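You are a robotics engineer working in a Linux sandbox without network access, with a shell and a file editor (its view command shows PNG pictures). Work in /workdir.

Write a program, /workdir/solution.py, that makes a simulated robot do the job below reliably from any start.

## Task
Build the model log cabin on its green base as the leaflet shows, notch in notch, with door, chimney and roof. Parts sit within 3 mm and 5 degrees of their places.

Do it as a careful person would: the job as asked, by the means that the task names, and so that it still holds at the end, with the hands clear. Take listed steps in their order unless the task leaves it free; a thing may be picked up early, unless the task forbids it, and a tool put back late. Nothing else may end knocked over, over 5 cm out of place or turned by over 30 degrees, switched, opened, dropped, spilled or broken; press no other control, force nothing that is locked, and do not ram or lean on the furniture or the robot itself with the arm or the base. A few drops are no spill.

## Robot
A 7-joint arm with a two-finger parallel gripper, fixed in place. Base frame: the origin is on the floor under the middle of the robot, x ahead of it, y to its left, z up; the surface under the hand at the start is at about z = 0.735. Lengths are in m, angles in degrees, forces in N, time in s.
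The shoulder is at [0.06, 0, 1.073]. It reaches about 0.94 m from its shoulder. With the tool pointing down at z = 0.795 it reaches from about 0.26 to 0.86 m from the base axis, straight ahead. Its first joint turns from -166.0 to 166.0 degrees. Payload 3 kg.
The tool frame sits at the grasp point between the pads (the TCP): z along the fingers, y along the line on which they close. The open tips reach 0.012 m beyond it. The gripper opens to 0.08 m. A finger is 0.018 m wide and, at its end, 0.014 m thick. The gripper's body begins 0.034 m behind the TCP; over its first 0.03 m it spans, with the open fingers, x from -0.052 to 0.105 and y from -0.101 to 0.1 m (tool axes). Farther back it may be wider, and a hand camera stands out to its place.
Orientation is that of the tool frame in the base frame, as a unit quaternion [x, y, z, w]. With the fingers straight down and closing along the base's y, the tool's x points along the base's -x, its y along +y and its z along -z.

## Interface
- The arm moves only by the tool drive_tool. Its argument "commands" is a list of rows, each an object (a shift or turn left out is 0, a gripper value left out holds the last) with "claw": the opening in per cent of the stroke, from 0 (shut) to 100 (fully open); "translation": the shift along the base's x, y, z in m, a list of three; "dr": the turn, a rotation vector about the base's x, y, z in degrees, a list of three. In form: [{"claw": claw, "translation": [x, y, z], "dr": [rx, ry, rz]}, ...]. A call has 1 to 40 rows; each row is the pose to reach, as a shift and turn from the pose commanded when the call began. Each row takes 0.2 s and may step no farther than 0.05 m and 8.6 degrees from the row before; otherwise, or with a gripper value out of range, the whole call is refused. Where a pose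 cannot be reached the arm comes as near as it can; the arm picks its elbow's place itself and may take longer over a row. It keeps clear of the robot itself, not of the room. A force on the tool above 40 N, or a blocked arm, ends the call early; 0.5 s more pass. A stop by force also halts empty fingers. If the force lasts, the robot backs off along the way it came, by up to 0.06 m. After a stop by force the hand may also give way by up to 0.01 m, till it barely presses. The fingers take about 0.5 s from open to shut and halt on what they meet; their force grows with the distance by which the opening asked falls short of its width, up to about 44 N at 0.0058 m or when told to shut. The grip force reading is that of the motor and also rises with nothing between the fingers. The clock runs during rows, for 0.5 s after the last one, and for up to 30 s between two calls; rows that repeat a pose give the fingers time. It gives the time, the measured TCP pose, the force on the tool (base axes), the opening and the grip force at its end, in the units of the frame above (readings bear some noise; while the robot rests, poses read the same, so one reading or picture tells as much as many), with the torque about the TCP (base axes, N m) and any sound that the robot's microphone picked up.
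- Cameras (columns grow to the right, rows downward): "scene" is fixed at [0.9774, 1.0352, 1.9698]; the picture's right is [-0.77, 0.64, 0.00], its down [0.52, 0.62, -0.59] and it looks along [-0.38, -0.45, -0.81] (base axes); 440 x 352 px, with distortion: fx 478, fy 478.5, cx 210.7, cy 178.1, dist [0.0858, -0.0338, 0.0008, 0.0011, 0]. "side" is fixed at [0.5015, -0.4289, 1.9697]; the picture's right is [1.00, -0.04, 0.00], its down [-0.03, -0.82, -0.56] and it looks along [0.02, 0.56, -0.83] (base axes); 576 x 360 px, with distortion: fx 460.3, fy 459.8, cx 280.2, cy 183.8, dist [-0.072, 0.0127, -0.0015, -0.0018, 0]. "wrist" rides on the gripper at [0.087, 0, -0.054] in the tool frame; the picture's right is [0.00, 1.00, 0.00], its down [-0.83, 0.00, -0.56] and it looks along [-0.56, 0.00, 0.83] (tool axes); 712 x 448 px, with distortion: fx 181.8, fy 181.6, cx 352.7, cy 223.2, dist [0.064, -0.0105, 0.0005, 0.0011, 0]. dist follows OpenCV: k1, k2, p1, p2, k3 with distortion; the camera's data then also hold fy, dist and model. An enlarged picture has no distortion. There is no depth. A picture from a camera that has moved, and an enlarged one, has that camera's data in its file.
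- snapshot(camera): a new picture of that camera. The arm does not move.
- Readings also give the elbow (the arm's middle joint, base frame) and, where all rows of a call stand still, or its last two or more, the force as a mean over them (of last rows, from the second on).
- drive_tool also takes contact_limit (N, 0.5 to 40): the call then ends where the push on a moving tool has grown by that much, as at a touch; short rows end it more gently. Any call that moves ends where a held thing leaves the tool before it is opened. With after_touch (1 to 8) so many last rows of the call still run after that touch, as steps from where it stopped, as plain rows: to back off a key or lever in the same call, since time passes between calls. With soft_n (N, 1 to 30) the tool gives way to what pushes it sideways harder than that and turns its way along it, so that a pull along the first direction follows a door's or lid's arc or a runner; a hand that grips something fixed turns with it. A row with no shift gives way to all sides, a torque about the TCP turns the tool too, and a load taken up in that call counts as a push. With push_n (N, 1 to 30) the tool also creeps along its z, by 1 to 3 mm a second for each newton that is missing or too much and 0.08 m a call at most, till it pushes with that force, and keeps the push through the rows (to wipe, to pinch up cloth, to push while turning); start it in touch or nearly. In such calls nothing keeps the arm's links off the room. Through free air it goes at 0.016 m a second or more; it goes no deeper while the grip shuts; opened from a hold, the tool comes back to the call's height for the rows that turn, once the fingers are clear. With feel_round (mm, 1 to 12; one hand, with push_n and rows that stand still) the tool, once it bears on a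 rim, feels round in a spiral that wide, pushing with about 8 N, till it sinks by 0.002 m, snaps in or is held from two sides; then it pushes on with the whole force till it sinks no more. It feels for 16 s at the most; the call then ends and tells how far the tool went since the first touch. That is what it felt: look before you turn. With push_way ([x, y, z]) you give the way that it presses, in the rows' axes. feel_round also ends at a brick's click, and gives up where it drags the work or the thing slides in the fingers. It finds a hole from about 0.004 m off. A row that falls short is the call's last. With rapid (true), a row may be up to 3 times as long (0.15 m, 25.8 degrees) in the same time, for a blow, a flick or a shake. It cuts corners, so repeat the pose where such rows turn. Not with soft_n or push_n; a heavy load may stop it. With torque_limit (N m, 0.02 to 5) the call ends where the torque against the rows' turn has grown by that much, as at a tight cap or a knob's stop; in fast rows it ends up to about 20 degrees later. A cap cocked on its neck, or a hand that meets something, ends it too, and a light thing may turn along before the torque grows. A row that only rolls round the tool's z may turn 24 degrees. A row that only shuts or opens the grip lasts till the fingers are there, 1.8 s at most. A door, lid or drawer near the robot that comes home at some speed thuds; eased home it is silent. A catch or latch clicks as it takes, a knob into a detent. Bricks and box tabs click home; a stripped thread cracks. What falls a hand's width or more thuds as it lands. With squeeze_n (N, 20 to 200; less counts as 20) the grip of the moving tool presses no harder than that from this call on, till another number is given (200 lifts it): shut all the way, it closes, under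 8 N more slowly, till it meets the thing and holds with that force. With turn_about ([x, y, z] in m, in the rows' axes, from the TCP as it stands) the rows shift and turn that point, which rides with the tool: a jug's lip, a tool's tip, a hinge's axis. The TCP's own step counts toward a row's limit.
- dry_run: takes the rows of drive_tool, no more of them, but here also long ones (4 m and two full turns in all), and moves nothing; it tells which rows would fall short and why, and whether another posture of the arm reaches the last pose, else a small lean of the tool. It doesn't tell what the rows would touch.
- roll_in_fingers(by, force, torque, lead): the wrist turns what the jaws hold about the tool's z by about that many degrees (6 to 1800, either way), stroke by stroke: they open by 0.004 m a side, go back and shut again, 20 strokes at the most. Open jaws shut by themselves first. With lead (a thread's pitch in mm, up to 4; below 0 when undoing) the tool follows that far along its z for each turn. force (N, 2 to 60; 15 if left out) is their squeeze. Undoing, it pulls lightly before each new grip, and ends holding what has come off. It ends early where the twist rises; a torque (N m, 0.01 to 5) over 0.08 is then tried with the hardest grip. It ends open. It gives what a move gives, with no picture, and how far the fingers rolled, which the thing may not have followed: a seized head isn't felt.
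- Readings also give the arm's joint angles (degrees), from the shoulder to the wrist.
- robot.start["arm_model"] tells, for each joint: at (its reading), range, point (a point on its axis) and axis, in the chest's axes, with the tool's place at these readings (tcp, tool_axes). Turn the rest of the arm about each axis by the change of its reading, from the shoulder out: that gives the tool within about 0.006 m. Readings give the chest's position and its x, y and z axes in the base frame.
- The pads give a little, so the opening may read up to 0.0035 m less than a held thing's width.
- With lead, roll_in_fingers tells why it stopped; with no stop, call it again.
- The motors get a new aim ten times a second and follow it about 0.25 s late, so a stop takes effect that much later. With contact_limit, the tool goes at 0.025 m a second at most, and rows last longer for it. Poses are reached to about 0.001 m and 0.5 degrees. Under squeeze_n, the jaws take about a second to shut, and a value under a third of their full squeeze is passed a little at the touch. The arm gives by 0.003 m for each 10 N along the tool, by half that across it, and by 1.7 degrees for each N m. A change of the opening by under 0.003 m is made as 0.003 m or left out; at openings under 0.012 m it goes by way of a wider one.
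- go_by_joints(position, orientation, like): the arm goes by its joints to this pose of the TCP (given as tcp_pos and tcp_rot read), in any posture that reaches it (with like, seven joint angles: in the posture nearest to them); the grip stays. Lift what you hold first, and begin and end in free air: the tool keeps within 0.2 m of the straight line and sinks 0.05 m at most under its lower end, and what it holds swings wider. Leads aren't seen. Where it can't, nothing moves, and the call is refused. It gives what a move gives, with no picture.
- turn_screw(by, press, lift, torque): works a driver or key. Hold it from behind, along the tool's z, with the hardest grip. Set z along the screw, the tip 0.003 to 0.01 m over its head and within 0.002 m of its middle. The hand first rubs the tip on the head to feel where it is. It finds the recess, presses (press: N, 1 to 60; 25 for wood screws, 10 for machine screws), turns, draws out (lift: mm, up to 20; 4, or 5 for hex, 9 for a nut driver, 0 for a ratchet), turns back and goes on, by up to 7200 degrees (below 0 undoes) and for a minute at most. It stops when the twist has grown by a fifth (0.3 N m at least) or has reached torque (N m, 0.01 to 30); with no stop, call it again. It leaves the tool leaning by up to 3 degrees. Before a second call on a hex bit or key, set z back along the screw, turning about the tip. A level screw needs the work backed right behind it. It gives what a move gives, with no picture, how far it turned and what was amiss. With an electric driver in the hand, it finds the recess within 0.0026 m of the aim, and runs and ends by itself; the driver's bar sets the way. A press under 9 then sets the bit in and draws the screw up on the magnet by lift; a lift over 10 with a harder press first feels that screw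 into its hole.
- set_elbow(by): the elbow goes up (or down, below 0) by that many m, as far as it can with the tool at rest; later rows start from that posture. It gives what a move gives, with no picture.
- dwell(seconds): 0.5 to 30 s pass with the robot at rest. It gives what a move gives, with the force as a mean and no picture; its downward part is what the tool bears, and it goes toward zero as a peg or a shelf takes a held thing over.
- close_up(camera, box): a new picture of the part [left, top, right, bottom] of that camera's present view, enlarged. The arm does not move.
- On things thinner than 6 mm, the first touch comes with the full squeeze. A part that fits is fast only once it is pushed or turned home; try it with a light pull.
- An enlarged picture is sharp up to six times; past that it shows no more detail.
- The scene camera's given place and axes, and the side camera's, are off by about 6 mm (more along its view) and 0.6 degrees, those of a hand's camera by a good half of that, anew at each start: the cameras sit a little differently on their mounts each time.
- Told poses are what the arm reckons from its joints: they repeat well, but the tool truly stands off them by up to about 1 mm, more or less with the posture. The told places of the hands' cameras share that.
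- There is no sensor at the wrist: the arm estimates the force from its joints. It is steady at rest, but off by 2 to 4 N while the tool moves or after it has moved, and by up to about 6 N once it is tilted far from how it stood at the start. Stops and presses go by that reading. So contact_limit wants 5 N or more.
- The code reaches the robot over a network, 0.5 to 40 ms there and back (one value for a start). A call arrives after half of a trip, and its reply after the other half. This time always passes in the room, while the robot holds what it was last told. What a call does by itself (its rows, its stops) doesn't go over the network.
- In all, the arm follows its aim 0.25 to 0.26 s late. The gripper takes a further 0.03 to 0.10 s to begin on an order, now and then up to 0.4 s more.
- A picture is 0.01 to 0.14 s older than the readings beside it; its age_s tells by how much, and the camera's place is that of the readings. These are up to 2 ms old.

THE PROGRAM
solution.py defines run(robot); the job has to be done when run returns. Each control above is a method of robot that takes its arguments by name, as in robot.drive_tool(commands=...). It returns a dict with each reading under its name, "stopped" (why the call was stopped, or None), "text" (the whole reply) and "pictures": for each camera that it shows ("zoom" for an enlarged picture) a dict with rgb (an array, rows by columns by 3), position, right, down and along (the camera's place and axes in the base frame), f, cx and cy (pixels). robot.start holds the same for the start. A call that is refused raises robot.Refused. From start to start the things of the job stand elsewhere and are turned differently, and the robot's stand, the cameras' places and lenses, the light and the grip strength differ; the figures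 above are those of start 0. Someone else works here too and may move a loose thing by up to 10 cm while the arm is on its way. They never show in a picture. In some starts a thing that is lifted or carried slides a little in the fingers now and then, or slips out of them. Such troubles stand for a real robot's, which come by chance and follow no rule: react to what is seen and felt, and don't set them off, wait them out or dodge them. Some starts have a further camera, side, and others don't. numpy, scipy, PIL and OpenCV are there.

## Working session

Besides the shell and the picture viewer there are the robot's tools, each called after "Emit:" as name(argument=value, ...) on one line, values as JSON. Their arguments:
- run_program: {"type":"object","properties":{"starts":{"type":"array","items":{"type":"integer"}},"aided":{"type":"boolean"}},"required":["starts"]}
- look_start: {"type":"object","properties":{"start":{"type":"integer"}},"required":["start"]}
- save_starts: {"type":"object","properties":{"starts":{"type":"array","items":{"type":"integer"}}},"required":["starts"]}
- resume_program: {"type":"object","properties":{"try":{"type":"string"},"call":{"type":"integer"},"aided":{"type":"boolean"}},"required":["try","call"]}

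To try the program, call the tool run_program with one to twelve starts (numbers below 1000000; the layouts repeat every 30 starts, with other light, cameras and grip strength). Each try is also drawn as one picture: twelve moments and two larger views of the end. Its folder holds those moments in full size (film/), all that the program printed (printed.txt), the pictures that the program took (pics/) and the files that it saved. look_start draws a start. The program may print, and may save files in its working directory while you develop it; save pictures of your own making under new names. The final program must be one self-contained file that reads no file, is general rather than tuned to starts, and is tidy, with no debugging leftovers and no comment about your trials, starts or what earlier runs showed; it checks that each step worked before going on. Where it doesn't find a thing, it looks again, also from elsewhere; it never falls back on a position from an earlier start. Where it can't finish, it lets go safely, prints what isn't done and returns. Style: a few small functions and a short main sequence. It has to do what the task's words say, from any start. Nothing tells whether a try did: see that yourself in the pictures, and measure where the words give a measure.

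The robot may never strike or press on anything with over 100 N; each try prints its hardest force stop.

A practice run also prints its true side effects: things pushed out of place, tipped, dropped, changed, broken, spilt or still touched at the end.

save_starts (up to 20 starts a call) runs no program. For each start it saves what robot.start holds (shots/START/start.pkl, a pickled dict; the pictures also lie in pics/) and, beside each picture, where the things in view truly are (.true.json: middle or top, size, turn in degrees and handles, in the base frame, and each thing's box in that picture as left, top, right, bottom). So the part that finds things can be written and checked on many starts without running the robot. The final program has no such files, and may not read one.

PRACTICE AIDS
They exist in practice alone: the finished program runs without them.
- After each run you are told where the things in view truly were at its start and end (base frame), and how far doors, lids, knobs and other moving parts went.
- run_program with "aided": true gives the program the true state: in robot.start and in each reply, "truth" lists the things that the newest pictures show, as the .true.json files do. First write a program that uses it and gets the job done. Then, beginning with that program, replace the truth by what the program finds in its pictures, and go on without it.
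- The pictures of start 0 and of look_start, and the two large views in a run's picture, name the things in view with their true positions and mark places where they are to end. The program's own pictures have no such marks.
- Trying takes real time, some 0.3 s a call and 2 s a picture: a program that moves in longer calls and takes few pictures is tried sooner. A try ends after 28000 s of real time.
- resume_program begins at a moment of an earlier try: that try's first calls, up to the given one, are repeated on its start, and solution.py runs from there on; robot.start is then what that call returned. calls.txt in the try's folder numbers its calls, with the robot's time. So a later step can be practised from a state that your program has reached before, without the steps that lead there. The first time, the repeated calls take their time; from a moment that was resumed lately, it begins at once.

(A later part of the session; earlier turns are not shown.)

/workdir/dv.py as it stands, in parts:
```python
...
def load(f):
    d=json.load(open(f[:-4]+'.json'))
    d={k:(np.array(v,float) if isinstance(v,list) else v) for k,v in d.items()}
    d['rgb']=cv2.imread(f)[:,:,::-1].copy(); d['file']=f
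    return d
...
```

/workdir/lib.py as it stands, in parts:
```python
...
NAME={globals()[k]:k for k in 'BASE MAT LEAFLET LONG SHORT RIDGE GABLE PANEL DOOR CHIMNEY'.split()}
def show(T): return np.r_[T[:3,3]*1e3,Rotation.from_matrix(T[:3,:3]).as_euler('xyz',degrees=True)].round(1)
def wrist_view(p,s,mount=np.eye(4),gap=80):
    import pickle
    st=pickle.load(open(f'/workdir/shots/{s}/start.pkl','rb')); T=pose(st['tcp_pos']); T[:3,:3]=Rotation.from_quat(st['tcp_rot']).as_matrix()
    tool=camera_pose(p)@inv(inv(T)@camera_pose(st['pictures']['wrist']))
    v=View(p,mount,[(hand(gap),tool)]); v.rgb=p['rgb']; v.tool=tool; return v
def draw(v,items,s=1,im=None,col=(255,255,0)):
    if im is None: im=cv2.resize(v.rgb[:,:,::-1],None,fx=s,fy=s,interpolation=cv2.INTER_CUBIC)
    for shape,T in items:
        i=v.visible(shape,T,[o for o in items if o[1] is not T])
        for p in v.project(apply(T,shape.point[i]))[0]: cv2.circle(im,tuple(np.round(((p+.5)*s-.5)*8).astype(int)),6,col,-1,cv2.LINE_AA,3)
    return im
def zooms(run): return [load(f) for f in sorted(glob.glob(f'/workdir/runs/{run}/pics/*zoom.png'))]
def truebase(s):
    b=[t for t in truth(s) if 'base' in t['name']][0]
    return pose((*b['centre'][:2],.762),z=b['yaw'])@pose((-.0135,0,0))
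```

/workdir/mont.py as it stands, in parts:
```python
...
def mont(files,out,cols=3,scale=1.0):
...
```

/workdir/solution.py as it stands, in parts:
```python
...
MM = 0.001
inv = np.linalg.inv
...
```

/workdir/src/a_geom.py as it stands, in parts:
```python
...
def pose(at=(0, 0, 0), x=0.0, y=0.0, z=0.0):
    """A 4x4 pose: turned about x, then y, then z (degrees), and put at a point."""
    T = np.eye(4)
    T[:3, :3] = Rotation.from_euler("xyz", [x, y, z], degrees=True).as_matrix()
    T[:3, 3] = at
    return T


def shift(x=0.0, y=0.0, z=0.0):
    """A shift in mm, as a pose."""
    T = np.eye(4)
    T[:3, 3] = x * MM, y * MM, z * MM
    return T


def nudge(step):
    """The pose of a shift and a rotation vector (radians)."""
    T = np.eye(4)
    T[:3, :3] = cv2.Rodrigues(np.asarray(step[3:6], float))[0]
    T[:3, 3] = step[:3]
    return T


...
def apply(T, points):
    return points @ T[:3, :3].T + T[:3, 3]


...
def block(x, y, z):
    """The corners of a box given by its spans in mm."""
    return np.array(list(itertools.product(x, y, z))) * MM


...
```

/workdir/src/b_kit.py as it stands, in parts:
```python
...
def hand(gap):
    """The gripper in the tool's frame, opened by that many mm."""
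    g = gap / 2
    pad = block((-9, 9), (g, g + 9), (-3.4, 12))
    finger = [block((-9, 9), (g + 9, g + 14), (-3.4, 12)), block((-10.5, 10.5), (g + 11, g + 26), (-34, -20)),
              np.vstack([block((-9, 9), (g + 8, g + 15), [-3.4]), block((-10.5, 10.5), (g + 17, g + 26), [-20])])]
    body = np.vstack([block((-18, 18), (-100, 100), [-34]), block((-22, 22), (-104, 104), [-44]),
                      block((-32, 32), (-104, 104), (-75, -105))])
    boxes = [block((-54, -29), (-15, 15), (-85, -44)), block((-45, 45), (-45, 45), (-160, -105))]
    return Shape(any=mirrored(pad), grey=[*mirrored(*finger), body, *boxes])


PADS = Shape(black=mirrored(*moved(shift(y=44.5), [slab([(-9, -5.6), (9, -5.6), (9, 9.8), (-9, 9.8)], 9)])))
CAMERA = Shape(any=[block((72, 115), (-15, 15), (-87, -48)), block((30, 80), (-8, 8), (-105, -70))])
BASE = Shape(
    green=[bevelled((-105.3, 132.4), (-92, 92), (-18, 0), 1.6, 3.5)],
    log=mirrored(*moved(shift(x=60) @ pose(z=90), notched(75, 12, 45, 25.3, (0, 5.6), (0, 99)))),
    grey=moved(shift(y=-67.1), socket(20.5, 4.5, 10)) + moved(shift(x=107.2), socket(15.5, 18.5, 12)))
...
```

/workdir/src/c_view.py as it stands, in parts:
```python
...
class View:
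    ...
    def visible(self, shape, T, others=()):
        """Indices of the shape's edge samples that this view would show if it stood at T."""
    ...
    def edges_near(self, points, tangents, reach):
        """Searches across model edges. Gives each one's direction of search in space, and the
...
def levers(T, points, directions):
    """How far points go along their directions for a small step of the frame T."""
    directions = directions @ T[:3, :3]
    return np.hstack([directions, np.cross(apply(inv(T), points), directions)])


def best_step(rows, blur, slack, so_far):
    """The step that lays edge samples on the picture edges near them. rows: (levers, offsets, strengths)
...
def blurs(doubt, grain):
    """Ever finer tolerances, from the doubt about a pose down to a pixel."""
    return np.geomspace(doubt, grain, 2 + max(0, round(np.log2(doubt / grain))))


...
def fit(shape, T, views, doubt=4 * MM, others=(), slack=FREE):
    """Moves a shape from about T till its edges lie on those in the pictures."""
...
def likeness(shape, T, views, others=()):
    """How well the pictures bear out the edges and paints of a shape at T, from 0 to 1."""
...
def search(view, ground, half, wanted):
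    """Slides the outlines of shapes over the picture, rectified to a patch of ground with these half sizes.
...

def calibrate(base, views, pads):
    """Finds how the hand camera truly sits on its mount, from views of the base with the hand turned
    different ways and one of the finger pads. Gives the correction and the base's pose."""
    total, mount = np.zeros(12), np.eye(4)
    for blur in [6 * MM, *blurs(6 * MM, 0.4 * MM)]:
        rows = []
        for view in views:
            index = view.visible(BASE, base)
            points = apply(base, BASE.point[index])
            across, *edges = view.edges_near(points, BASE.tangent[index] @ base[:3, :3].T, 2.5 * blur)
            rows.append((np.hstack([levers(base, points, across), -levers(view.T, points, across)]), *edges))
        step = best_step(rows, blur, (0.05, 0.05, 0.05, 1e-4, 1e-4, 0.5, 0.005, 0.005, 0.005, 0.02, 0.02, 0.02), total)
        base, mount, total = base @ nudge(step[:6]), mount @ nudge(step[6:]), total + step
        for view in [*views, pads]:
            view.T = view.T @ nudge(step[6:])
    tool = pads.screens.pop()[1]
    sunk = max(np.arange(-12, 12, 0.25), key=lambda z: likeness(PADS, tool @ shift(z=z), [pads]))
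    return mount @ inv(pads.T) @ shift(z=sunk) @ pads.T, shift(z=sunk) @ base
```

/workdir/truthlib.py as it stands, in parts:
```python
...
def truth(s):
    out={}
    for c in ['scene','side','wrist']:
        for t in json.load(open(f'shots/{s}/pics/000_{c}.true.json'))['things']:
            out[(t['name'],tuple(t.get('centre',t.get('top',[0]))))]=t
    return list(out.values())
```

View /workdir/tmp/m.png

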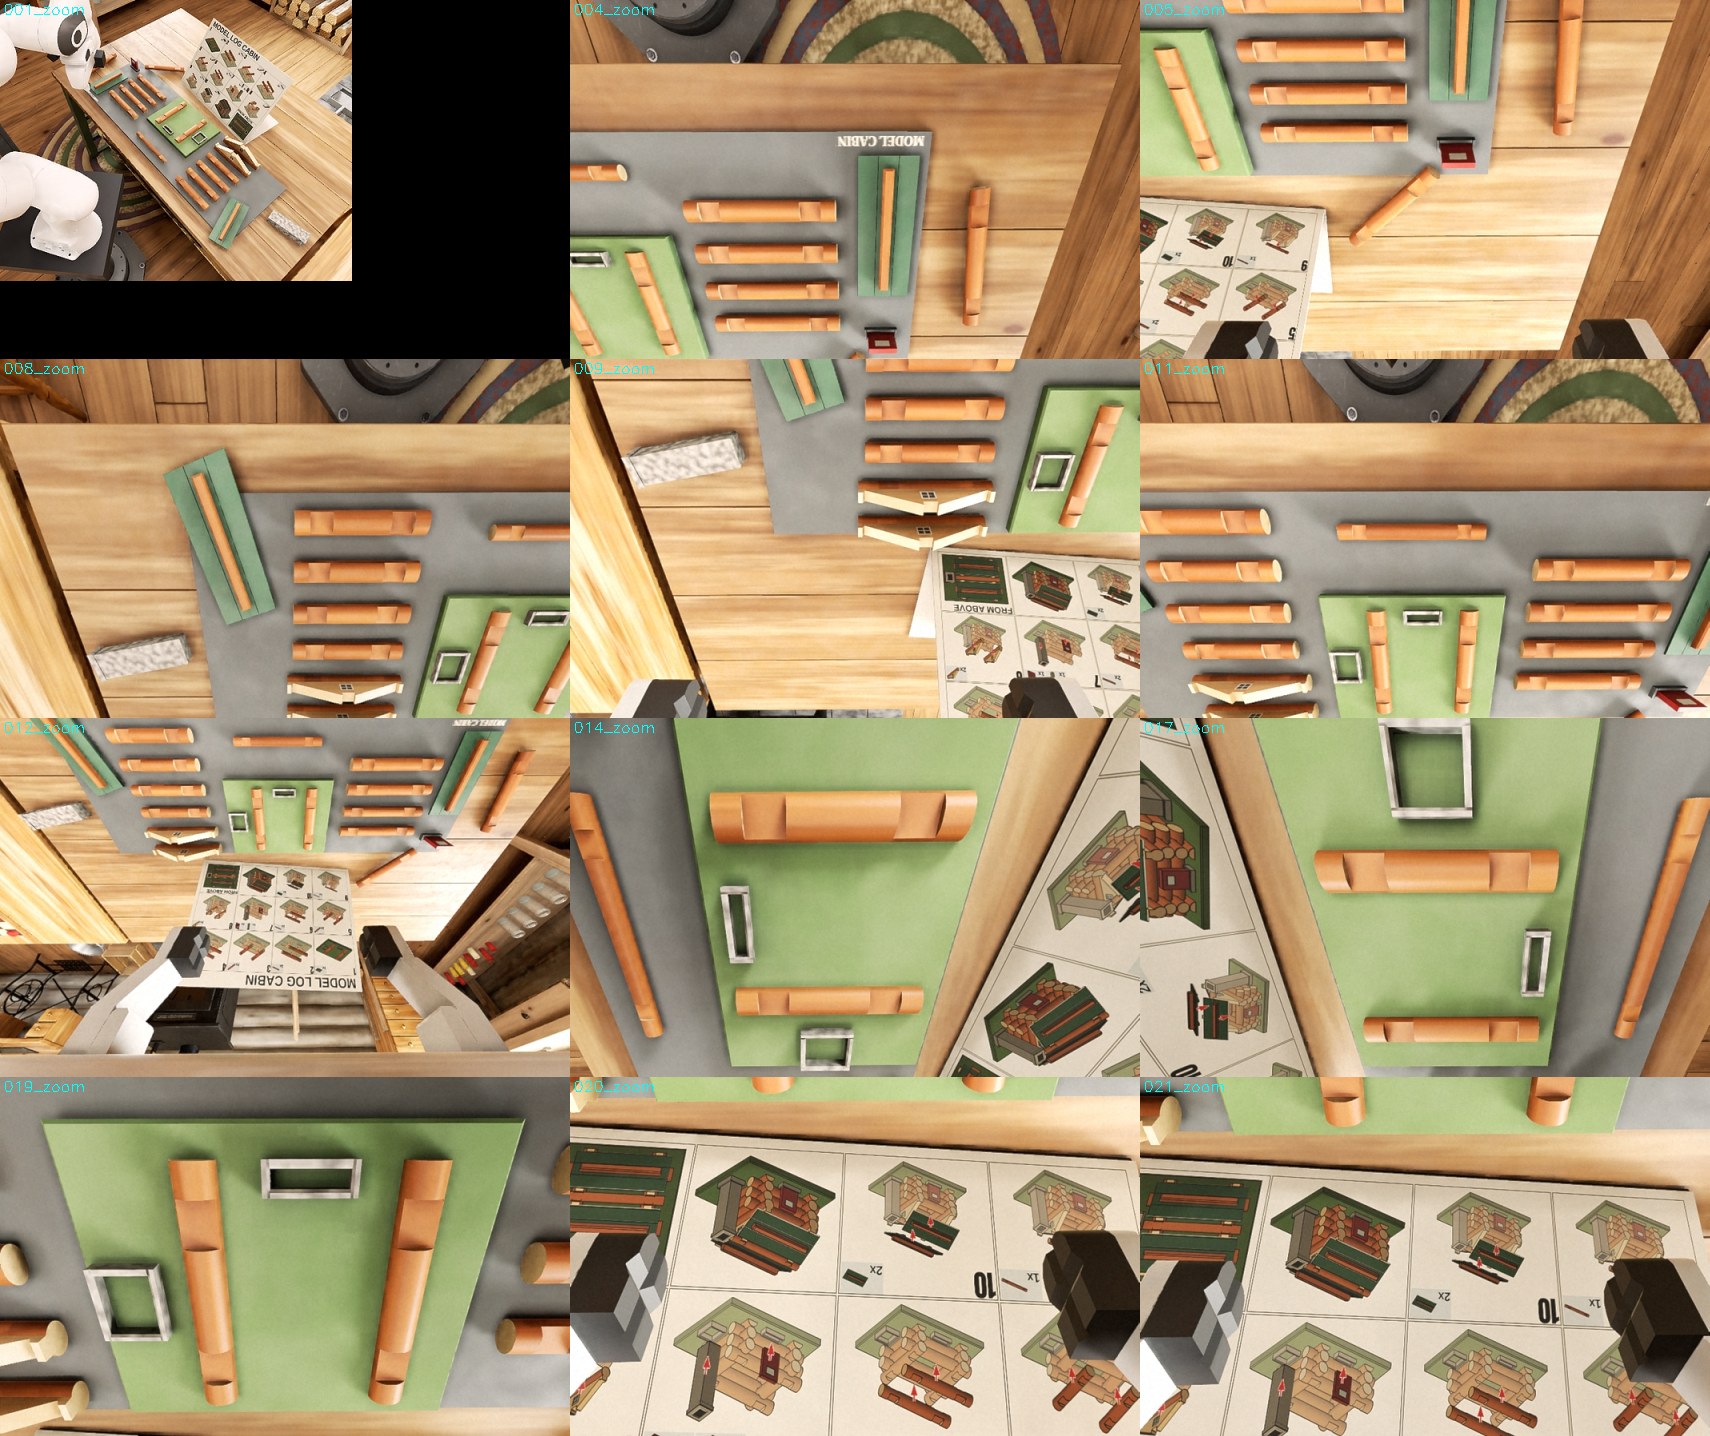

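```bash
cd /workdir && python3 - <<'E'
import re
s=open('src/c_view.py').read()
old=s[s.index('    tool = pads.screens.pop()[1]'):]
new='''    tool = pads.screens.pop()[1]
    trials = [fit(PADS, tool @ shift(z=z), [pads], 1.5 * MM, slack=(0.002,) * 3 + (1e-4,) * 3) for z in range(-12, 13, 2)]
    sunk = shift(z=(tool - max(trials, key=lambda T: likeness(PADS, T, [pads])))[2, 3] / MM)
    return mount @ inv(pads.T) @ sunk @ pads.T, sunk @ base
'''
open('src/c_view.py','w').write(s.replace(old,new))
E
cat > t9.py <<'E'
exec(open('lib.py').read())
ims=[]
for s in (0,1,7,10,12,16,18,22,24,26):
    P=zooms(f'010_start{s}'); Q=P[7:10]+[P[5],P[2],P[4]]; V=[wrist_view(p,s) for p in Q]; F=wrist_view(P[10],s)
    t0=time.time(); m,b=calibrate(truebase(s),V,F); V=[wrist_view(p,s,m) for p in Q]; F=wrist_view(P[10],s,m); F.screens=[]
    print(s,show(m),show(inv(truebase(s))@b),[round(float(likeness(BASE,b,[v])),2) for v in V],round(likeness(PADS,F.tool,[F]),2),show(inv(F.tool)@fit(PADS,F.tool,[F],1*MM,slack=(.01,.01,.01,1e-6,1e-6,1e-6)))[:3],round(time.time()-t0,1)); np.save(f'tmp/mount_{s}.npy',np.array([m,b]))
    ims.append(draw(F,[(PADS,F.tool)])[120:380])
mont(ims,'tmp/m.png',2)
E
python3 t9.py
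```

```text
0 [ 1.9 -2.6  0.2 -0.   0.2 -0.1] [-0.6  0.   0.1  0.   0.   0. ] [0.72, 0.72, 0.75, 0.61, 0.64, 0.62] 0.38 [-0.3 -0.2  0. ] 1.2
1 [-1.5 -2.  -6.2  0.2  0.3  0.1] [-1.  -0.6  0.2  0.   0.   0.1] [0.69, 0.7, 0.72, 0.56, 0.57, 0.58] 0.41 [ 0.2  0.4 -0. ] 1.2
7 [ 0.1 -4.2  4.7 -0.2  0.2  0.2] [-0.6 -0.5 -0.1 -0.  -0.   0.1] [0.74, 0.74, 0.76, 0.61, 0.61, 0.61] 0.36 [ 0.2  0.3 -0. ] 1.1
10 [ 1.1 -0.5 -3.5 -0.3 -0.1 -0.1] [-0.4 -0.1  0.3  0.   0.  -0. ] [0.7, 0.7, 0.7, 0.53, 0.57, 0.55] 0.36 [-0.2  0.2  0. ] 1.1
12 [-2.5 -2.  -0.9 -0.1 -0.2  0.3] [ 0.2 -0.7 -8.4 -0.  -0.  -0.1] [0.7, 0.72, 0.75, 0.61, 0.61, 0.6] 0.09 [ 0.6 -0.3 -0. ] 1.2
16 [ 0.2  2.1 -0.  -0.2  0.1  0.2] [-0.5 -0.7  0.  -0.  -0.  -0. ] [0.73, 0.73, 0.76, 0.62, 0.6, 0.64] 0.19 [ 0.4 -0.2 -0.1] 1.1
18 [ 0.1 -7.2  7.2 -0.   0.2 -0.4] [-1.1  0.3 -9.5  0.  -0.  -0.3] [0.74, 0.74, 0.75, 0.62, 0.6, 0.67] 0.15 [0.1 0.1 0. ] 1.1
22 [ 1.1 -0.7  9.2 -0.   0.3 -0.1] [ 0.4  0.8 -0.2 -0.  -0.   0. ] [0.74, 0.73, 0.77, 0.63, 0.64, 0.64] 0.35 [-0.8  0.   0. ] 1.1
24 [ 3.7 -2.8  2.1 -0.3  0.1  0. ] [-0.9  0.4  1.5  0.  -0.   0. ] [0.71, 0.7, 0.74, 0.55, 0.57, 0.59] 0.23 [-2.1  1.   0. ] 1.2
26 [ 4.5 -0.6 -2.1 -0.3  0.2 -0.1] [-0.7  0.5  0.4  0.   0.   0. ] [0.74, 0.73, 0.75, 0.63, 0.62, 0.66] 0.36 [-0.3  0.   0. ] 1.1
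```

```bash
cd /workdir && python3 - <<'E'
s=open('src/c_view.py').read()
i=s.index('def calibrate(')
s=s[:i]+'''def calibrate(base, views):
    """Finds how the hand camera truly sits on its mount, from views of the base with the hand turned
    different ways. Gives the correction and the base's pose. Their heights share an unknown error."""
    total, mount = np.zeros(12), np.eye(4)
    for blur in [6 * MM, *blurs(6 * MM, 0.4 * MM)]:
        rows = []
        for view in views:
            index = view.visible(BASE, base)
            points = apply(base, BASE.point[index])
            across, *edges = view.edges_near(points, BASE.tangent[index] @ base[:3, :3].T, 2.5 * blur)
            rows.append((np.hstack([levers(base, points, across), -levers(view.T, points, across)]), *edges))
        step = best_step(rows, blur, (0.05, 0.05, 0.05, 1e-4, 1e-4, 0.5, 0.005, 0.005, 0.005, 0.02, 0.02, 0.02), total)
        base, mount, total = base @ nudge(step[:6]), mount @ nudge(step[6:]), total + step
        for view in views:
            view.T = view.T @ nudge(step[6:])
    return mount, base
'''
open('src/c_view.py','w').write(s)
s=open('src/b_kit.py').read()
i=s.index('    pad = block((-9, 9), (g, g + 9)'); j=s.index('    body = np.vstack')
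s=s[:i]+'''    pad = block((-9, 9), (g, g + 9), (-5.6, 12))
    finger = [block((-9, 9), (g + 9, g + 14), (-5.6, 12)), block((-10.5, 10.5), (g + 13, g + 26), (-34, -22)),
              np.vstack([block((-9, 9), (g + 8, g + 15), [-5.6]), block((-10.5, 10.5), (g + 17, g + 26), [-22])])]
'''+s[j:]
i=s.index('PADS = '); j=s.index('CAMERA = ')
s=s[:i]+s[j:]
open('src/b_kit.py','w').write(s)
E
cat > t9.py <<'E'
exec(open('lib.py').read())
for s in (0,1,7,10,12,16,18,22,24,26):
    P=zooms(f'010_start{s}'); Q=P[7:10]+[P[5]]; V=[wrist_view(p,s) for p in Q]
    m,b=calibrate(truebase(s),V); sunk=shift(z=762-b[2,3]/MM); m=m@inv(V[0].T)@sunk@V[0].T; b=sunk@b
    V=[wrist_view(p,s,m) for p in Q]
    print(s,show(m),show(inv(truebase(s))@b),[round(float(likeness(BASE,b,[v])),2) for v in V]); np.save(f'tmp/mount_{s}.npy',np.array([m,b]))
import pickle
for s in range(30):
    st=pickle.load(open(f'/workdir/shots/{s}/start.pkl','rb')); print(s,st['tcp_pos'],st['tcp_rot'],st['chest position'],show(truebase(s))[[0,1,5]],[t['foot_top_z'] for t in truth(s) if 'base' in t['name']])
print(st['arm_model'])
E
python3 t9.py
```

```text
0 [ 1.9 -2.9  0.1 -0.1  0.2 -0.2] [-0.7 -0.   0.   0.   0.   0.1] [0.73, 0.72, 0.75, 0.61]
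1 [-1.5 -2.4 -6.3  0.1  0.4 -0.1] [-1.1 -0.6  0.   0.   0.   0.3] [0.69, 0.7, 0.73, 0.56]
7 [ 0.2 -4.   4.5 -0.1  0.3 -0.1] [-0.8 -0.6  0.  -0.  -0.   0.4] [0.74, 0.74, 0.76, 0.61]
10 [ 1.2 -1.1 -3.5 -0.4  0.  -0.4] [-0.6 -0.2  0.   0.   0.   0.3] [0.7, 0.7, 0.7, 0.54]
12 [-2.8  2.6 -8.1 -0.1 -0.  -0. ] [ 0.  -0.8  0.   0.   0.   0.3] [0.71, 0.73, 0.73, 0.63]
16 [ 0.5  2.  -0.1 -0.2  0.3 -0.2] [-0.7 -0.8  0.  -0.  -0.   0.4] [0.74, 0.74, 0.76, 0.62]
18 [-0.3 -1.7 -0.6  0.   0.4 -0.7] [-1.3  0.3  0.  -0.  -0.   0. ] [0.74, 0.74, 0.74, 0.64]
22 [ 1.2 -0.8  8.8 -0.1  0.2  0.1] [ 0.5  0.8  0.   0.  -0.  -0.1] [0.75, 0.74, 0.76, 0.63]
24 [ 3.6 -3.6  3.4 -0.2  0.1  0. ] [-0.9  0.4  0.   0.   0.   0. ] [0.7, 0.7, 0.74, 0.55]
26 [ 4.7 -0.7 -1.7 -0.3  0.2 -0.1] [-0.7  0.4  0.   0.   0.   0.1] [0.74, 0.73, 0.75, 0.63]
0 [0.3699, 0.3011, 1.0206] [0.0, 1.0, 0.0, 0.0] [0.0, 0.0002, 1.0729] [531.5 427.5 -45. ] [[0.744, 0.774]]
1 [0.3937, 0.2446, 1.0236] [0.0, 1.0, 0.0, 0.0] [-0.0, -0.0, 1.073] [531.5 357.5 -45. ] [[0.744, 0.774]]
2 [0.4748, 0.2898, 1.0905] [-0.001, 1.0, -0.001, 0.0] [0.0001, -0.0, 1.073] [419.6 471.7 -46. ] [[0.744, 0.774]]
3 [0.4302, 0.2258, 1.0364] [0.0, 1.0, 0.002, 0.001] [-0.0002, 0.0, 1.0729] [528.   76.5 -90. ] [[0.744, 0.774]]
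4 [0.1646, 0.4526, 1.0288] [0.0, 1.0, -0.001, -0.001] [-0.0, -0.0001, 1.0729] [531.5 427.5 -45. ] [[0.744, 0.774]]
5 [0.3528, 0.3333, 1.0578] [-0.001, 1.0, 0.0, 0.001] [0.0002, -0.0, 1.0729] [389.5 498.5 -45. ] [[0.744, 0.774]]
6 [0.4634, 0.2335, 1.0333] [-0.001, 1.0, 0.0, 0.0] [0.0001, -0.0002, 1.0729] [460.5 427.5 -45. ] [[0.744, 0.774]]
7 [0.0786, 0.3676, 1.0767] [0.0, 1.0, 0.0, 0.0] [-0.0001, -0.0001, 1.073] [357.5 456.5 -45. ] [[0.744, 0.774]]
8 [0.3761, 0.1723, 1.0878] [0.0, 1.0, 0.0, 0.0] [-0.0001, -0.0001, 1.0731] [394.5 419.5 -45. ] [[0.744, 0.774]]
9 [0.4557, 0.086, 1.0007] [-0.001, 1.0, 0.0, 0.0] [0.0001, -0.0001, 1.0728] [495.5 463.5 -45. ] [[0.744, 0.774]]
10 [0.4165, 0.2481, 1.0236] [0.0, 1.0, 0.0, 0.0] [0.0001, -0.0001, 1.0731] [460.5 427.5 -45. ] [[0.744, 0.774]]
11 [0.1983, 0.3406, 1.0105] [0.0, 1.0, 0.0, -0.001] [-0.0001, -0.0, 1.0731] [495.5 463.5 -45. ] [[0.744, 0.774]]
12 [0.3893, 0.402, 1.065] [0.001, 1.0, 0.0, 0.0] [-0.0002, -0.0001, 1.0731] [531.5 498.5 -45. ] [[0.744, 0.774]]
13 [0.4927, 0.2215, 1.0417] [0.0, 1.0, 0.0, 0.0] [0.0002, 0.0, 1.0732] [460.5 498.5 -45. ] [[0.744, 0.774]]
14 [0.4785, 0.2539, 1.0415] [0.001, 1.0, 0.0, 0.0] [-0.0001, 0.0001, 1.073] [531.5 357.5 -45. ] [[0.744, 0.774]]
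15 [0.4302, -0.1117, 1.0521] [0.001, 1.0, 0.001, 0.0] [0.0, -0.0001, 1.0731] [495.5 392.5 -45. ] [[0.744, 0.774]]
16 [0.4503, -0.3174, 1.0046] [0.0, 1.0, 0.0, 0.0] [-0.0001, -0.0001, 1.0732] [678.  -73.5 -90. ] [[0.744, 0.774]]
17 [0.4711, 0.1166, 1.054] [0.0, 1.0, 0.0, 0.0] [-0.0001, 0.0001, 1.0728] [528.   26.5 -90. ] [[0.744, 0.774]]
18 [0.1621, 0.4729, 1.0887] [0.0, 1.0, 0.001, 0.0] [0.0001, 0.0, 1.0731] [462.5 424.5 -45. ] [[0.744, 0.774]]
19 [0.456, 0.1117, 1.0567] [0.0, 1.0, 0.0, 0.001] [0.0002, 0.0001, 1.0729] [460.5 357.5 -45. ] [[0.744, 0.774]]
20 [0.5047, 0.1774, 0.9875] [0.0, 1.0, 0.0, 0.0] [0.0001, -0.0, 1.0729] [531.5 427.5 -45. ] [[0.744, 0.774]]
21 [0.378, 0.304, 1.0116] [0.0, 1.0, 0.0, 0.0] [-0.0001, -0.0001, 1.0728] [531.5 357.5 -45. ] [[0.744, 0.774]]
22 [0.5089, -0.0497, 1.0661] [0.0, 1.0, 0.0, 0.0] [-0.0001, -0.0001, 1.0728] [424.5 392.5 -45. ] [[0.744, 0.774]]
23 [0.3297, 0.4518, 1.0845] [-0.001, 1.0, 0.001, 0.002] [-0.0, -0.0001, 1.073] [460.5 427.5 -45. ] [[0.744, 0.774]]
24 [0.4386, 0.2079, 1.0109] [0.0, 1.0, 0.0, 0.0] [-0.0001, 0.0, 1.073] [528.   26.5 -90. ] [[0.744, 0.774]]
25 [0.361, 0.4281, 1.0582] [0.0, 1.0, 0.0, 0.0] [-0.0001, -0.0, 1.0729] [354.5 463.5 -45. ] [[0.744, 0.774]]
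26 [0.4044, -0.0644, 1.015] [0.0, 1.0, 0.0, 0.0] [0.0001, 0.0001, 1.0729] [495.5 321.5 -45. ] [[0.744, 0.774]]
27 [0.4538, 0.0208, 0.991] [-0.001, 1.0, 0.0, 0.0] [0.0, -0.0001, 1.0729] [495.5 392.5 -45. ] [[0.744, 0.774]]
28 [0.1914, 0.395, 1.018] [0.0, 1.0, 0.0, 0.0] [0.0, -0.0, 1.073] [424.5 392.5 -45. ] [[0.744, 0.774]]
29 [0.4013, 0.0867, 1.07] [0.0, 1.0, 0.0, 0.0] [0.0, -0.0001, 1.073] [ 528.  -123.5  -90. ] [[0.744, 0.774]]
{'at': [14.12, -35.28, 0.1, 152.4, 0.1, 62.88, 14.19], 'range': [[-164.0, 164.0], [-99.0, 99.0], [-164.0, 164.0], [6.0, 174.0], [-164.0, 164.0], [-33.0, 179.0], [-209.0, 119.0]], 'point': [[0.06, 0.0, 0.0], [0.06, 0.0, 0.0], [-0.117, -0.0445, 0.2579], [-0.0517, -0.028, 0.3056], [0.3161, 0.065, 0.204], [0.3161, 0.065, 0.204], [0.4014, 0.0866, 0.097]], 'axis': [[0.0, 0.0, 1.0], [-0.244, 0.9698, 0.0], [-0.5602, -0.1409, 0.8163], [-0.2454, 0.9694, -0.001], [0.863, 0.218, -0.4558], [-0.2446, 0.9696, 0.0006], [-0.0001, 0.0006, -1.0]], 'slides': [False, False, False, False, False, False, False], 'tcp': [0.4014, 0.0867, -0.003], 'tool_axes': [[-1.0, 0.0006, 0.0001], [0.0006, 1.0, 0.0006], [-0.0001, 0.0006, -1.0]]}
```

```bash
cd /workdir && cat > t9.py <<'E'
exec(open('lib.py').read())
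for s in (0,1,7,10,12,16,18,22,24,26):
    P=zooms(f'010_start{s}'); Q=P[7:10]+[P[5],P[2],P[4]]; V=[wrist_view(p,s) for p in Q]
    m,b=calibrate(truebase(s),V); sunk=shift(z=762-b[2,3]/MM); m=m@inv(V[0].T)@sunk@V[0].T; b=sunk@b
    np.save(f'tmp/mount_{s}.npy',np.array([m,b]))
E
python3 t9.py
cat > t8.py <<'E'
exec(open('lib.py').read())
import pickle
def lying(shape,*rests,period=180):
    out=[]
    for R in rests:
        c=apply(R,shape.corners); mid=(c.min(0)+c.max(0))/2
        out+=[pose(z=a)@pose((-mid[0],-mid[1],-c[:,2].min()))@R for a in range(0,period,4)]
    return out
I=np.eye(4)
W=[(LONG,lying(LONG,I),8),(SHORT,lying(SHORT,I),8),(RIDGE,lying(RIDGE,I),3),(GABLE,lying(GABLE,I),4),(PANEL,lying(PANEL,I),2),(DOOR,lying(DOOR,I),2),(CHIMNEY,lying(CHIMNEY,I)+lying(CHIMNEY,pose(x=90),pose(y=90),period=360),3)]
for s in map(int,sys.argv[1:]):
  P=zooms(f'010_start{s}'); m,B=np.load(f'tmp/mount_{s}.npy'); V=[wrist_view(p,s,m) for p in P[1:7]]
  C=[]
  for k,(v,(x,y)) in enumerate(zip(V,[(-340,-140),(-340,100),(340,-140),(340,100),(0,-140),(0,100)])):
    F=search(v,B@shift(x,y,-22),(.3,.16),W); C+=[(sc,NAME[sh],T,k) for sc,sh,T in F]
  pickle.dump(C,open(f'tmp/cand_{s}.pkl','wb')); print(s,len(C))
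E
(python3 t8.py 0 1 7 10 12 & python3 t8.py 16 18 22 24 26; wait)
cat > t11.py <<'E'
exec(open('lib.py').read())
import pickle
s=int(sys.argv[1]);P=zooms(f'010_start{s}'); m,B=np.load(f'tmp/mount_{s}.npy'); V=[wrist_view(p,s,m) for p in P[1:7]]
C=pickle.load(open(f'tmp/cand_{s}.pkl','rb'))
for sc,n,T,k in sorted(C,key=lambda c:-c[0])[:70]:
    sh=globals()[n]; t0=time.time(); F=fit(sh,T,[V[k]],4*MM); print(round(sc,2),n,k,show(inv(B)@T),show(inv(B)@F),round(likeness(sh,F,[V[k]]),2),round(time.time()-t0,2))
E
python3 t11.py 10
```

```text
16 179
18 180
22 180
24 180
26 180
0 180
1 180
7 180
10 180
12 180
0.52 GABLE 0 [-240.  -120.   -10.2    0.     0.     0. ] [-235.3 -117.5  -19.6    2.1   -3.    -0.3] 0.44 0.03
0.5 SHORT 2 [ 250. -170.  -10.    0.    0.    0.] [ 252.6 -169.8   -4.4    0.6   -0.9   -0.2] 0.66 0.01
0.49 LONG 0 [-227.5 -120.   -10.     0.     0.     0. ] [-228.4 -120.2   -1.9    2.1    2.5    0.4] 0.62 0.02
0.47 CHIMNEY 2 [162.5 -42.5 -22.    0.    0.    0. ] [146.  -27.3 -36.8   4.2   3.4   3.6] 0.26 0.01
0.46 GABLE 0 [-217.5 -120.   -10.2    0.     0.     0. ] [-214.6 -117.4  -19.5    2.4   -3.4   -0.6] 0.41 0.03
0.45 CHIMNEY 3 [162.5 -42.5 -22.    0.    0.    0. ] [151.  -34.9 -22.1   3.5   5.5  -0.7] 0.22 0.02
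0.45 SHORT 4 [ 252.5 -170.   -10.     0.     0.     0. ] [ 249.  -170.1   -0.8   -0.6    1.4   -0. ] 0.64 0.01
0.45 SHORT 4 [ 255. -120.  -10.    0.    0.    0.] [ 250.3 -120.3   -3.1    1.5    0.9    0.1] 0.65 0.01
0.45 PANEL 0 [-430.   -42.5  -15.8    0.     0.    28. ] [-431.7  -40.6  -16.6   -1.    -4.9   26.5] 0.64 0.03
0.44 LONG 0 [-227.5  -70.   -10.     0.     0.     0. ] [-228.9  -70.3   -3.6    4.    -0.3   -0. ] 0.54 0.02
0.44 CHIMNEY 4 [ 82.5 -42.5 -22.    0.    0.    0. ] [ 94.7 -27.5 -41.2   3.   -3.    1.9] 0.19 0.01
0.43 GABLE 4 [-217.5 -120.   -10.2    0.     0.     0. ] [-224.8 -117.4  -23.1    1.6   -2.1   -0.5] 0.45 0.03
0.43 CHIMNEY 5 [ 82.5 -42.5 -22.    0.    0.    0. ] [ 93.4 -22.2 -32.6   6.2  -3.7   0.9] 0.23 0.01
0.43 GABLE 4 [ 245.  -120.   -10.2    0.     0.     0. ] [ 238.1 -121.9    9.3    5.     6.9    0.8] 0.32 0.03
0.42 PANEL 1 [-430.   -40.   -15.8    0.     0.    28. ] [-431.7  -40.3  -16.6   -1.1   -4.9   26.5] 0.61 0.03
0.42 CHIMNEY 3 [460.6  50.5  -5.   -4.   90.    0. ] [463.4  52.2 -11.3  15.1  87.9  19.5] 0.61 0.01
0.42 SHORT 4 [255. -70. -10.   0.   0.   0.] [250.5 -70.7  -3.2   4.4   1.    0.3] 0.65 0.02
0.42 SHORT 2 [ 250. -120.  -10.    0.    0.    0.] [ 252.8 -119.9   -4.2    3.9   -0.2   -0.3] 0.61 0.01
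0.41 DOOR 1 [-380.    52.5  -22.     0.     0.   176. ] [-379.3   49.   -21.6    5.5    0.3 -179.5] 0.42 0.01
0.4 SHORT 0 [-242.5 -120.   -10.     0.     0.     0. ] [-240.4 -120.2   -2.4    5.7   -9.3   -1.4] 0.48 0.01
0.4 PANEL 2 [ 460.  -110.   -15.8    0.     0.    20. ] [ 461.4 -109.2  -15.     2.9    5.8   20.5] 0.49 0.02
0.4 SHORT 2 [250. -70. -10.   0.   0.   0.] [252.3 -69.4  -5.7   8.9   0.5   0.3] 0.61 0.01
0.39 RIDGE 0 [-217.5 -115.   -14.1    0.     0.     0. ] [-211.2 -111.5  -30.4   -4.2   -4.2   -0.6] 0.47 0.01
0.39 LONG 4 [-230. -120.  -10.    0.    0.    0.] [-228.3 -119.5   -8.5    3.8    0.5    0. ] 0.62 0.02
0.39 GABLE 0 [-250.  -212.5  -10.2    0.     0.     0. ] [-244.3 -213.5  -14.6  -10.9   -0.     2.6] 0.45 0.03
0.38 RIDGE 4 [ -37.5 -185.   -14.1    0.     0.    24. ] [ -36.8 -184.9   -9.6    4.8   -1.1   22.3] 0.58 0.01
0.38 SHORT 4 [-245. -120.  -10.    0.    0.    0.] [-236.7 -120.4   -1.5    5.9    2.7    0.3] 0.46 0.01
0.37 SHORT 4 [ 62.5   2.5 -10.    0.    0.   88. ] [58.6 -5.5 11.3 -6.5  3.1 89.5] 0.54 0.01
0.37 GABLE 0 [-240.   -70.   -10.2    0.     0.     0. ] [-235.4  -65.8  -18.6    8.6   -2.1   -0.6] 0.45 0.03
0.37 LONG 1 [-227.5  -17.5  -10.     0.     0.     0. ] [-228.8  -20.2   -4.7    1.8   -1.1   -0.3] 0.54 0.01
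0.37 SHORT 3 [250.  -17.5 -10.    0.    0.    0. ] [252.4 -19.9  -5.9   3.2   0.5   0.1] 0.6 0.02
0.36 SHORT 4 [255. -20. -10.   0.   0.   0.] [255.  -18.3 -10.6   5.5  -0.5  -0.3] 0.58 0.02
0.36 RIDGE 0 [-222.5  -65.   -14.1    0.     0.     0. ] [-233.8  -71.6   10.9   20.9   -7.3   -2.6] 0.32 0.01
0.36 SHORT 0 [-212.5 -120.   -10.     0.     0.     0. ] [-219.4 -121.     3.8    3.5   -4.2   -0.5] 0.43 0.01
0.36 GABLE 4 [ 60.   -0.  -10.2   0.    0.   88. ] [ 57.4 -12.1  18.6 -11.6   8.7  88.6] 0.44 0.03
0.36 LONG 0 [-227.5  -17.5  -10.     0.     0.     0. ] [-224.2  -12.1  -23.4   17.    -9.7   -4. ] 0.48 0.01
0.35 GABLE 2 [ 245.  -170.   -10.2    0.     0.     0. ] [ 250.2 -169.7   -9.8   -4.7  -14.6   -0.2] 0.33 0.03
0.35 GABLE 2 [ 245.  -120.   -10.2    0.     0.     0. ] [ 245.5 -122.7   15.8    5.     0.3   -0.1] 0.37 0.03
0.35 CHIMNEY 0 [-292.9 -177.5   -5.  -180.    90.     0. ] [-294.  -179.3  -11.5 -148.4   88.8   31.2] 0.34 0.01
0.35 RIDGE 4 [-247.5 -122.5  -14.1    0.     0.     0. ] [-255.6 -120.8  -33.1    9.    -2.2    0.9] 0.29 0.01
0.34 SHORT 5 [255. -20. -10.   0.   0.   0.] [254.2 -18.4  -9.2  13.1  -0.6  -0.1] 0.52 0.01
0.34 RIDGE 0 [-222.5  -17.5  -14.1    0.     0.     0. ] [-239.5  -41.7   56.5   -1.5   14.9    2.9] 0.32 0.01
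0.34 LONG 0 [-235.  -212.5  -10.     0.     0.     4. ] [-237.1 -212.9  -10.1   -6.7    1.6    2.5] 0.59 0.02
0.33 RIDGE 4 [-227.5  -72.5  -14.1    0.     0.     0. ] [-196.3  -82.1   49.6   32.1  -12.3   -4.8] 0.23 0.01
0.33 LONG 1 [-227.5   32.5  -10.     0.     0.     0. ] [-227.5   30.1   -5.6    3.5    1.     0.4] 0.56 0.01
0.33 GABLE 1 [-240.   -17.5  -10.2    0.     0.     0. ] [-232.4  -15.9  -25.    -5.9  -18.3   -8.5] 0.21 0.02
0.33 SHORT 0 [-242.5  -70.   -10.     0.     0.     0. ] [-243.8  -72.5    5.8   13.5   -6.1   -2. ] 0.41 0.01
0.33 GABLE 4 [-220.  -212.5  -10.2    0.     0.     0. ] [-225.9 -212.4   -1.9    3.2   17.3    1.4] 0.41 0.02
0.32 RIDGE 1 [-220.   -12.5  -14.1    0.     0.     0. ] [-233.4  -24.5   11.4   15.4   -4.7   -3.7] 0.27 0.01
0.32 CHIMNEY 1 [-249.6   55.    -5.    -0.    90.     0. ] [-271.    34.3   51.5   90.8   63.1   90.8] 0.4 0.01
0.32 SHORT 4 [-245.  -70.  -10.    0.    0.    0.] [-241.7  -68.4  -10.6    8.6    5.5    1.7] 0.43 0.01
0.32 LONG 4 [-230.  -70.  -10.    0.    0.    0.] [-230.7  -67.8  -13.     7.9    1.7    0.6] 0.56 0.02
0.31 CHIMNEY 0 [-372.5   -2.5  -22.     0.     0.    92. ] [-376.5   12.7  -42.7   -0.1   -1.1   92.4] 0.23 0.01
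0.31 SHORT 2 [250.  -17.5 -10.    0.    0.    0. ] [250.2 -14.9 -16.2  16.3   8.6   3. ] 0.44 0.01
0.31 SHORT 0 [-250.  -212.5  -10.     0.     0.     4. ] [-252.2 -212.7    0.5   -4.     0.8    2.6] 0.48 0.01
0.31 GABLE 3 [287.5  35.  -10.2   0.    0.  176. ] [288.4  30.4  -5.   -0.4  -0.2 174.3] 0.7 0.02
0.31 RIDGE 2 [ 257.5 -115.   -14.1    0.     0.     0. ] [ 270.5 -128.1   63.3   15.6  -22.3   -2.4] 0.18 0.01
0.31 CHIMNEY 1 [-458.1  -85.8   -2.    90.     0.   116. ] [-460.4  -87.1   14.3   92.5  -16.5  118.4] 0.22 0.01
0.31 RIDGE 2 [ 257.5 -165.   -14.1    0.     0.     0. ] [ 259.5 -165.3   -7.6   -5.8   -2.7   -0.3] 0.26 0.01
0.3 CHIMNEY 3 [190. 170. -22.   0.   0.  92.] [159.  186.  -52.4   9.7   9.4  99.5] 0.16 0.01
0.3 SHORT 0 [-212.5  -70.   -10.     0.     0.     0. ] [-218.3  -71.6    1.4    7.5   -3.7   -1.2] 0.39 0.01
0.3 RIDGE 2 [257.5 -62.5 -14.1   0.    0.    0. ] [259.4 -62.4 -14.9  13.2   5.5   2.2] 0.28 0.01
0.3 SHORT 5 [ 62.5   2.5 -10.    0.    0.   88. ] [ 62.2   4.7 -12.4  -6.9  -4.7  90.6] 0.45 0.01
0.3 GABLE 5 [247.5 -17.5 -10.2   0.    0.    0. ] [251.5 -16.8 -14.   -4.8   3.    1.5] 0.23 0.02
0.3 CHIMNEY 1 [-372.5   -2.5  -22.     0.     0.    92. ] [-375.3   14.   -42.9   -0.6   -1.4   92.3] 0.24 0.01
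0.3 RIDGE 3 [257.5 -12.5 -14.1   0.    0.    0. ] [273.2 -48.3  75.4   8.6 -24.1  -8.7] 0.21 0.01
0.3 GABLE 5 [ 62.5   0.  -10.2   0.    0.   88. ] [ 56.1 -15.8  29.2  -9.3  11.1  88.1] 0.32 0.03
0.29 RIDGE 1 [-220.    37.5  -14.1    0.     0.     0. ] [-209.6   38.9  -17.8    9.9    4.3   11.6] 0.08 0.01
0.29 SHORT 1 [-242.5  -17.5  -10.     0.     0.     0. ] [-242.3   -9.5  -31.7    9.6    6.4    2.9] 0.42 0.02
0.28 RIDGE 5 [-227.5  -20.   -14.1    0.     0.     0. ] [-228.4  -14.    -8.     3.2   11.9    4.5] 0.38 0.01<sys>:0: UserWarning: Gimbal lock detected. Setting third angle to zero since it is not possible to uniquely determine all angles.
```

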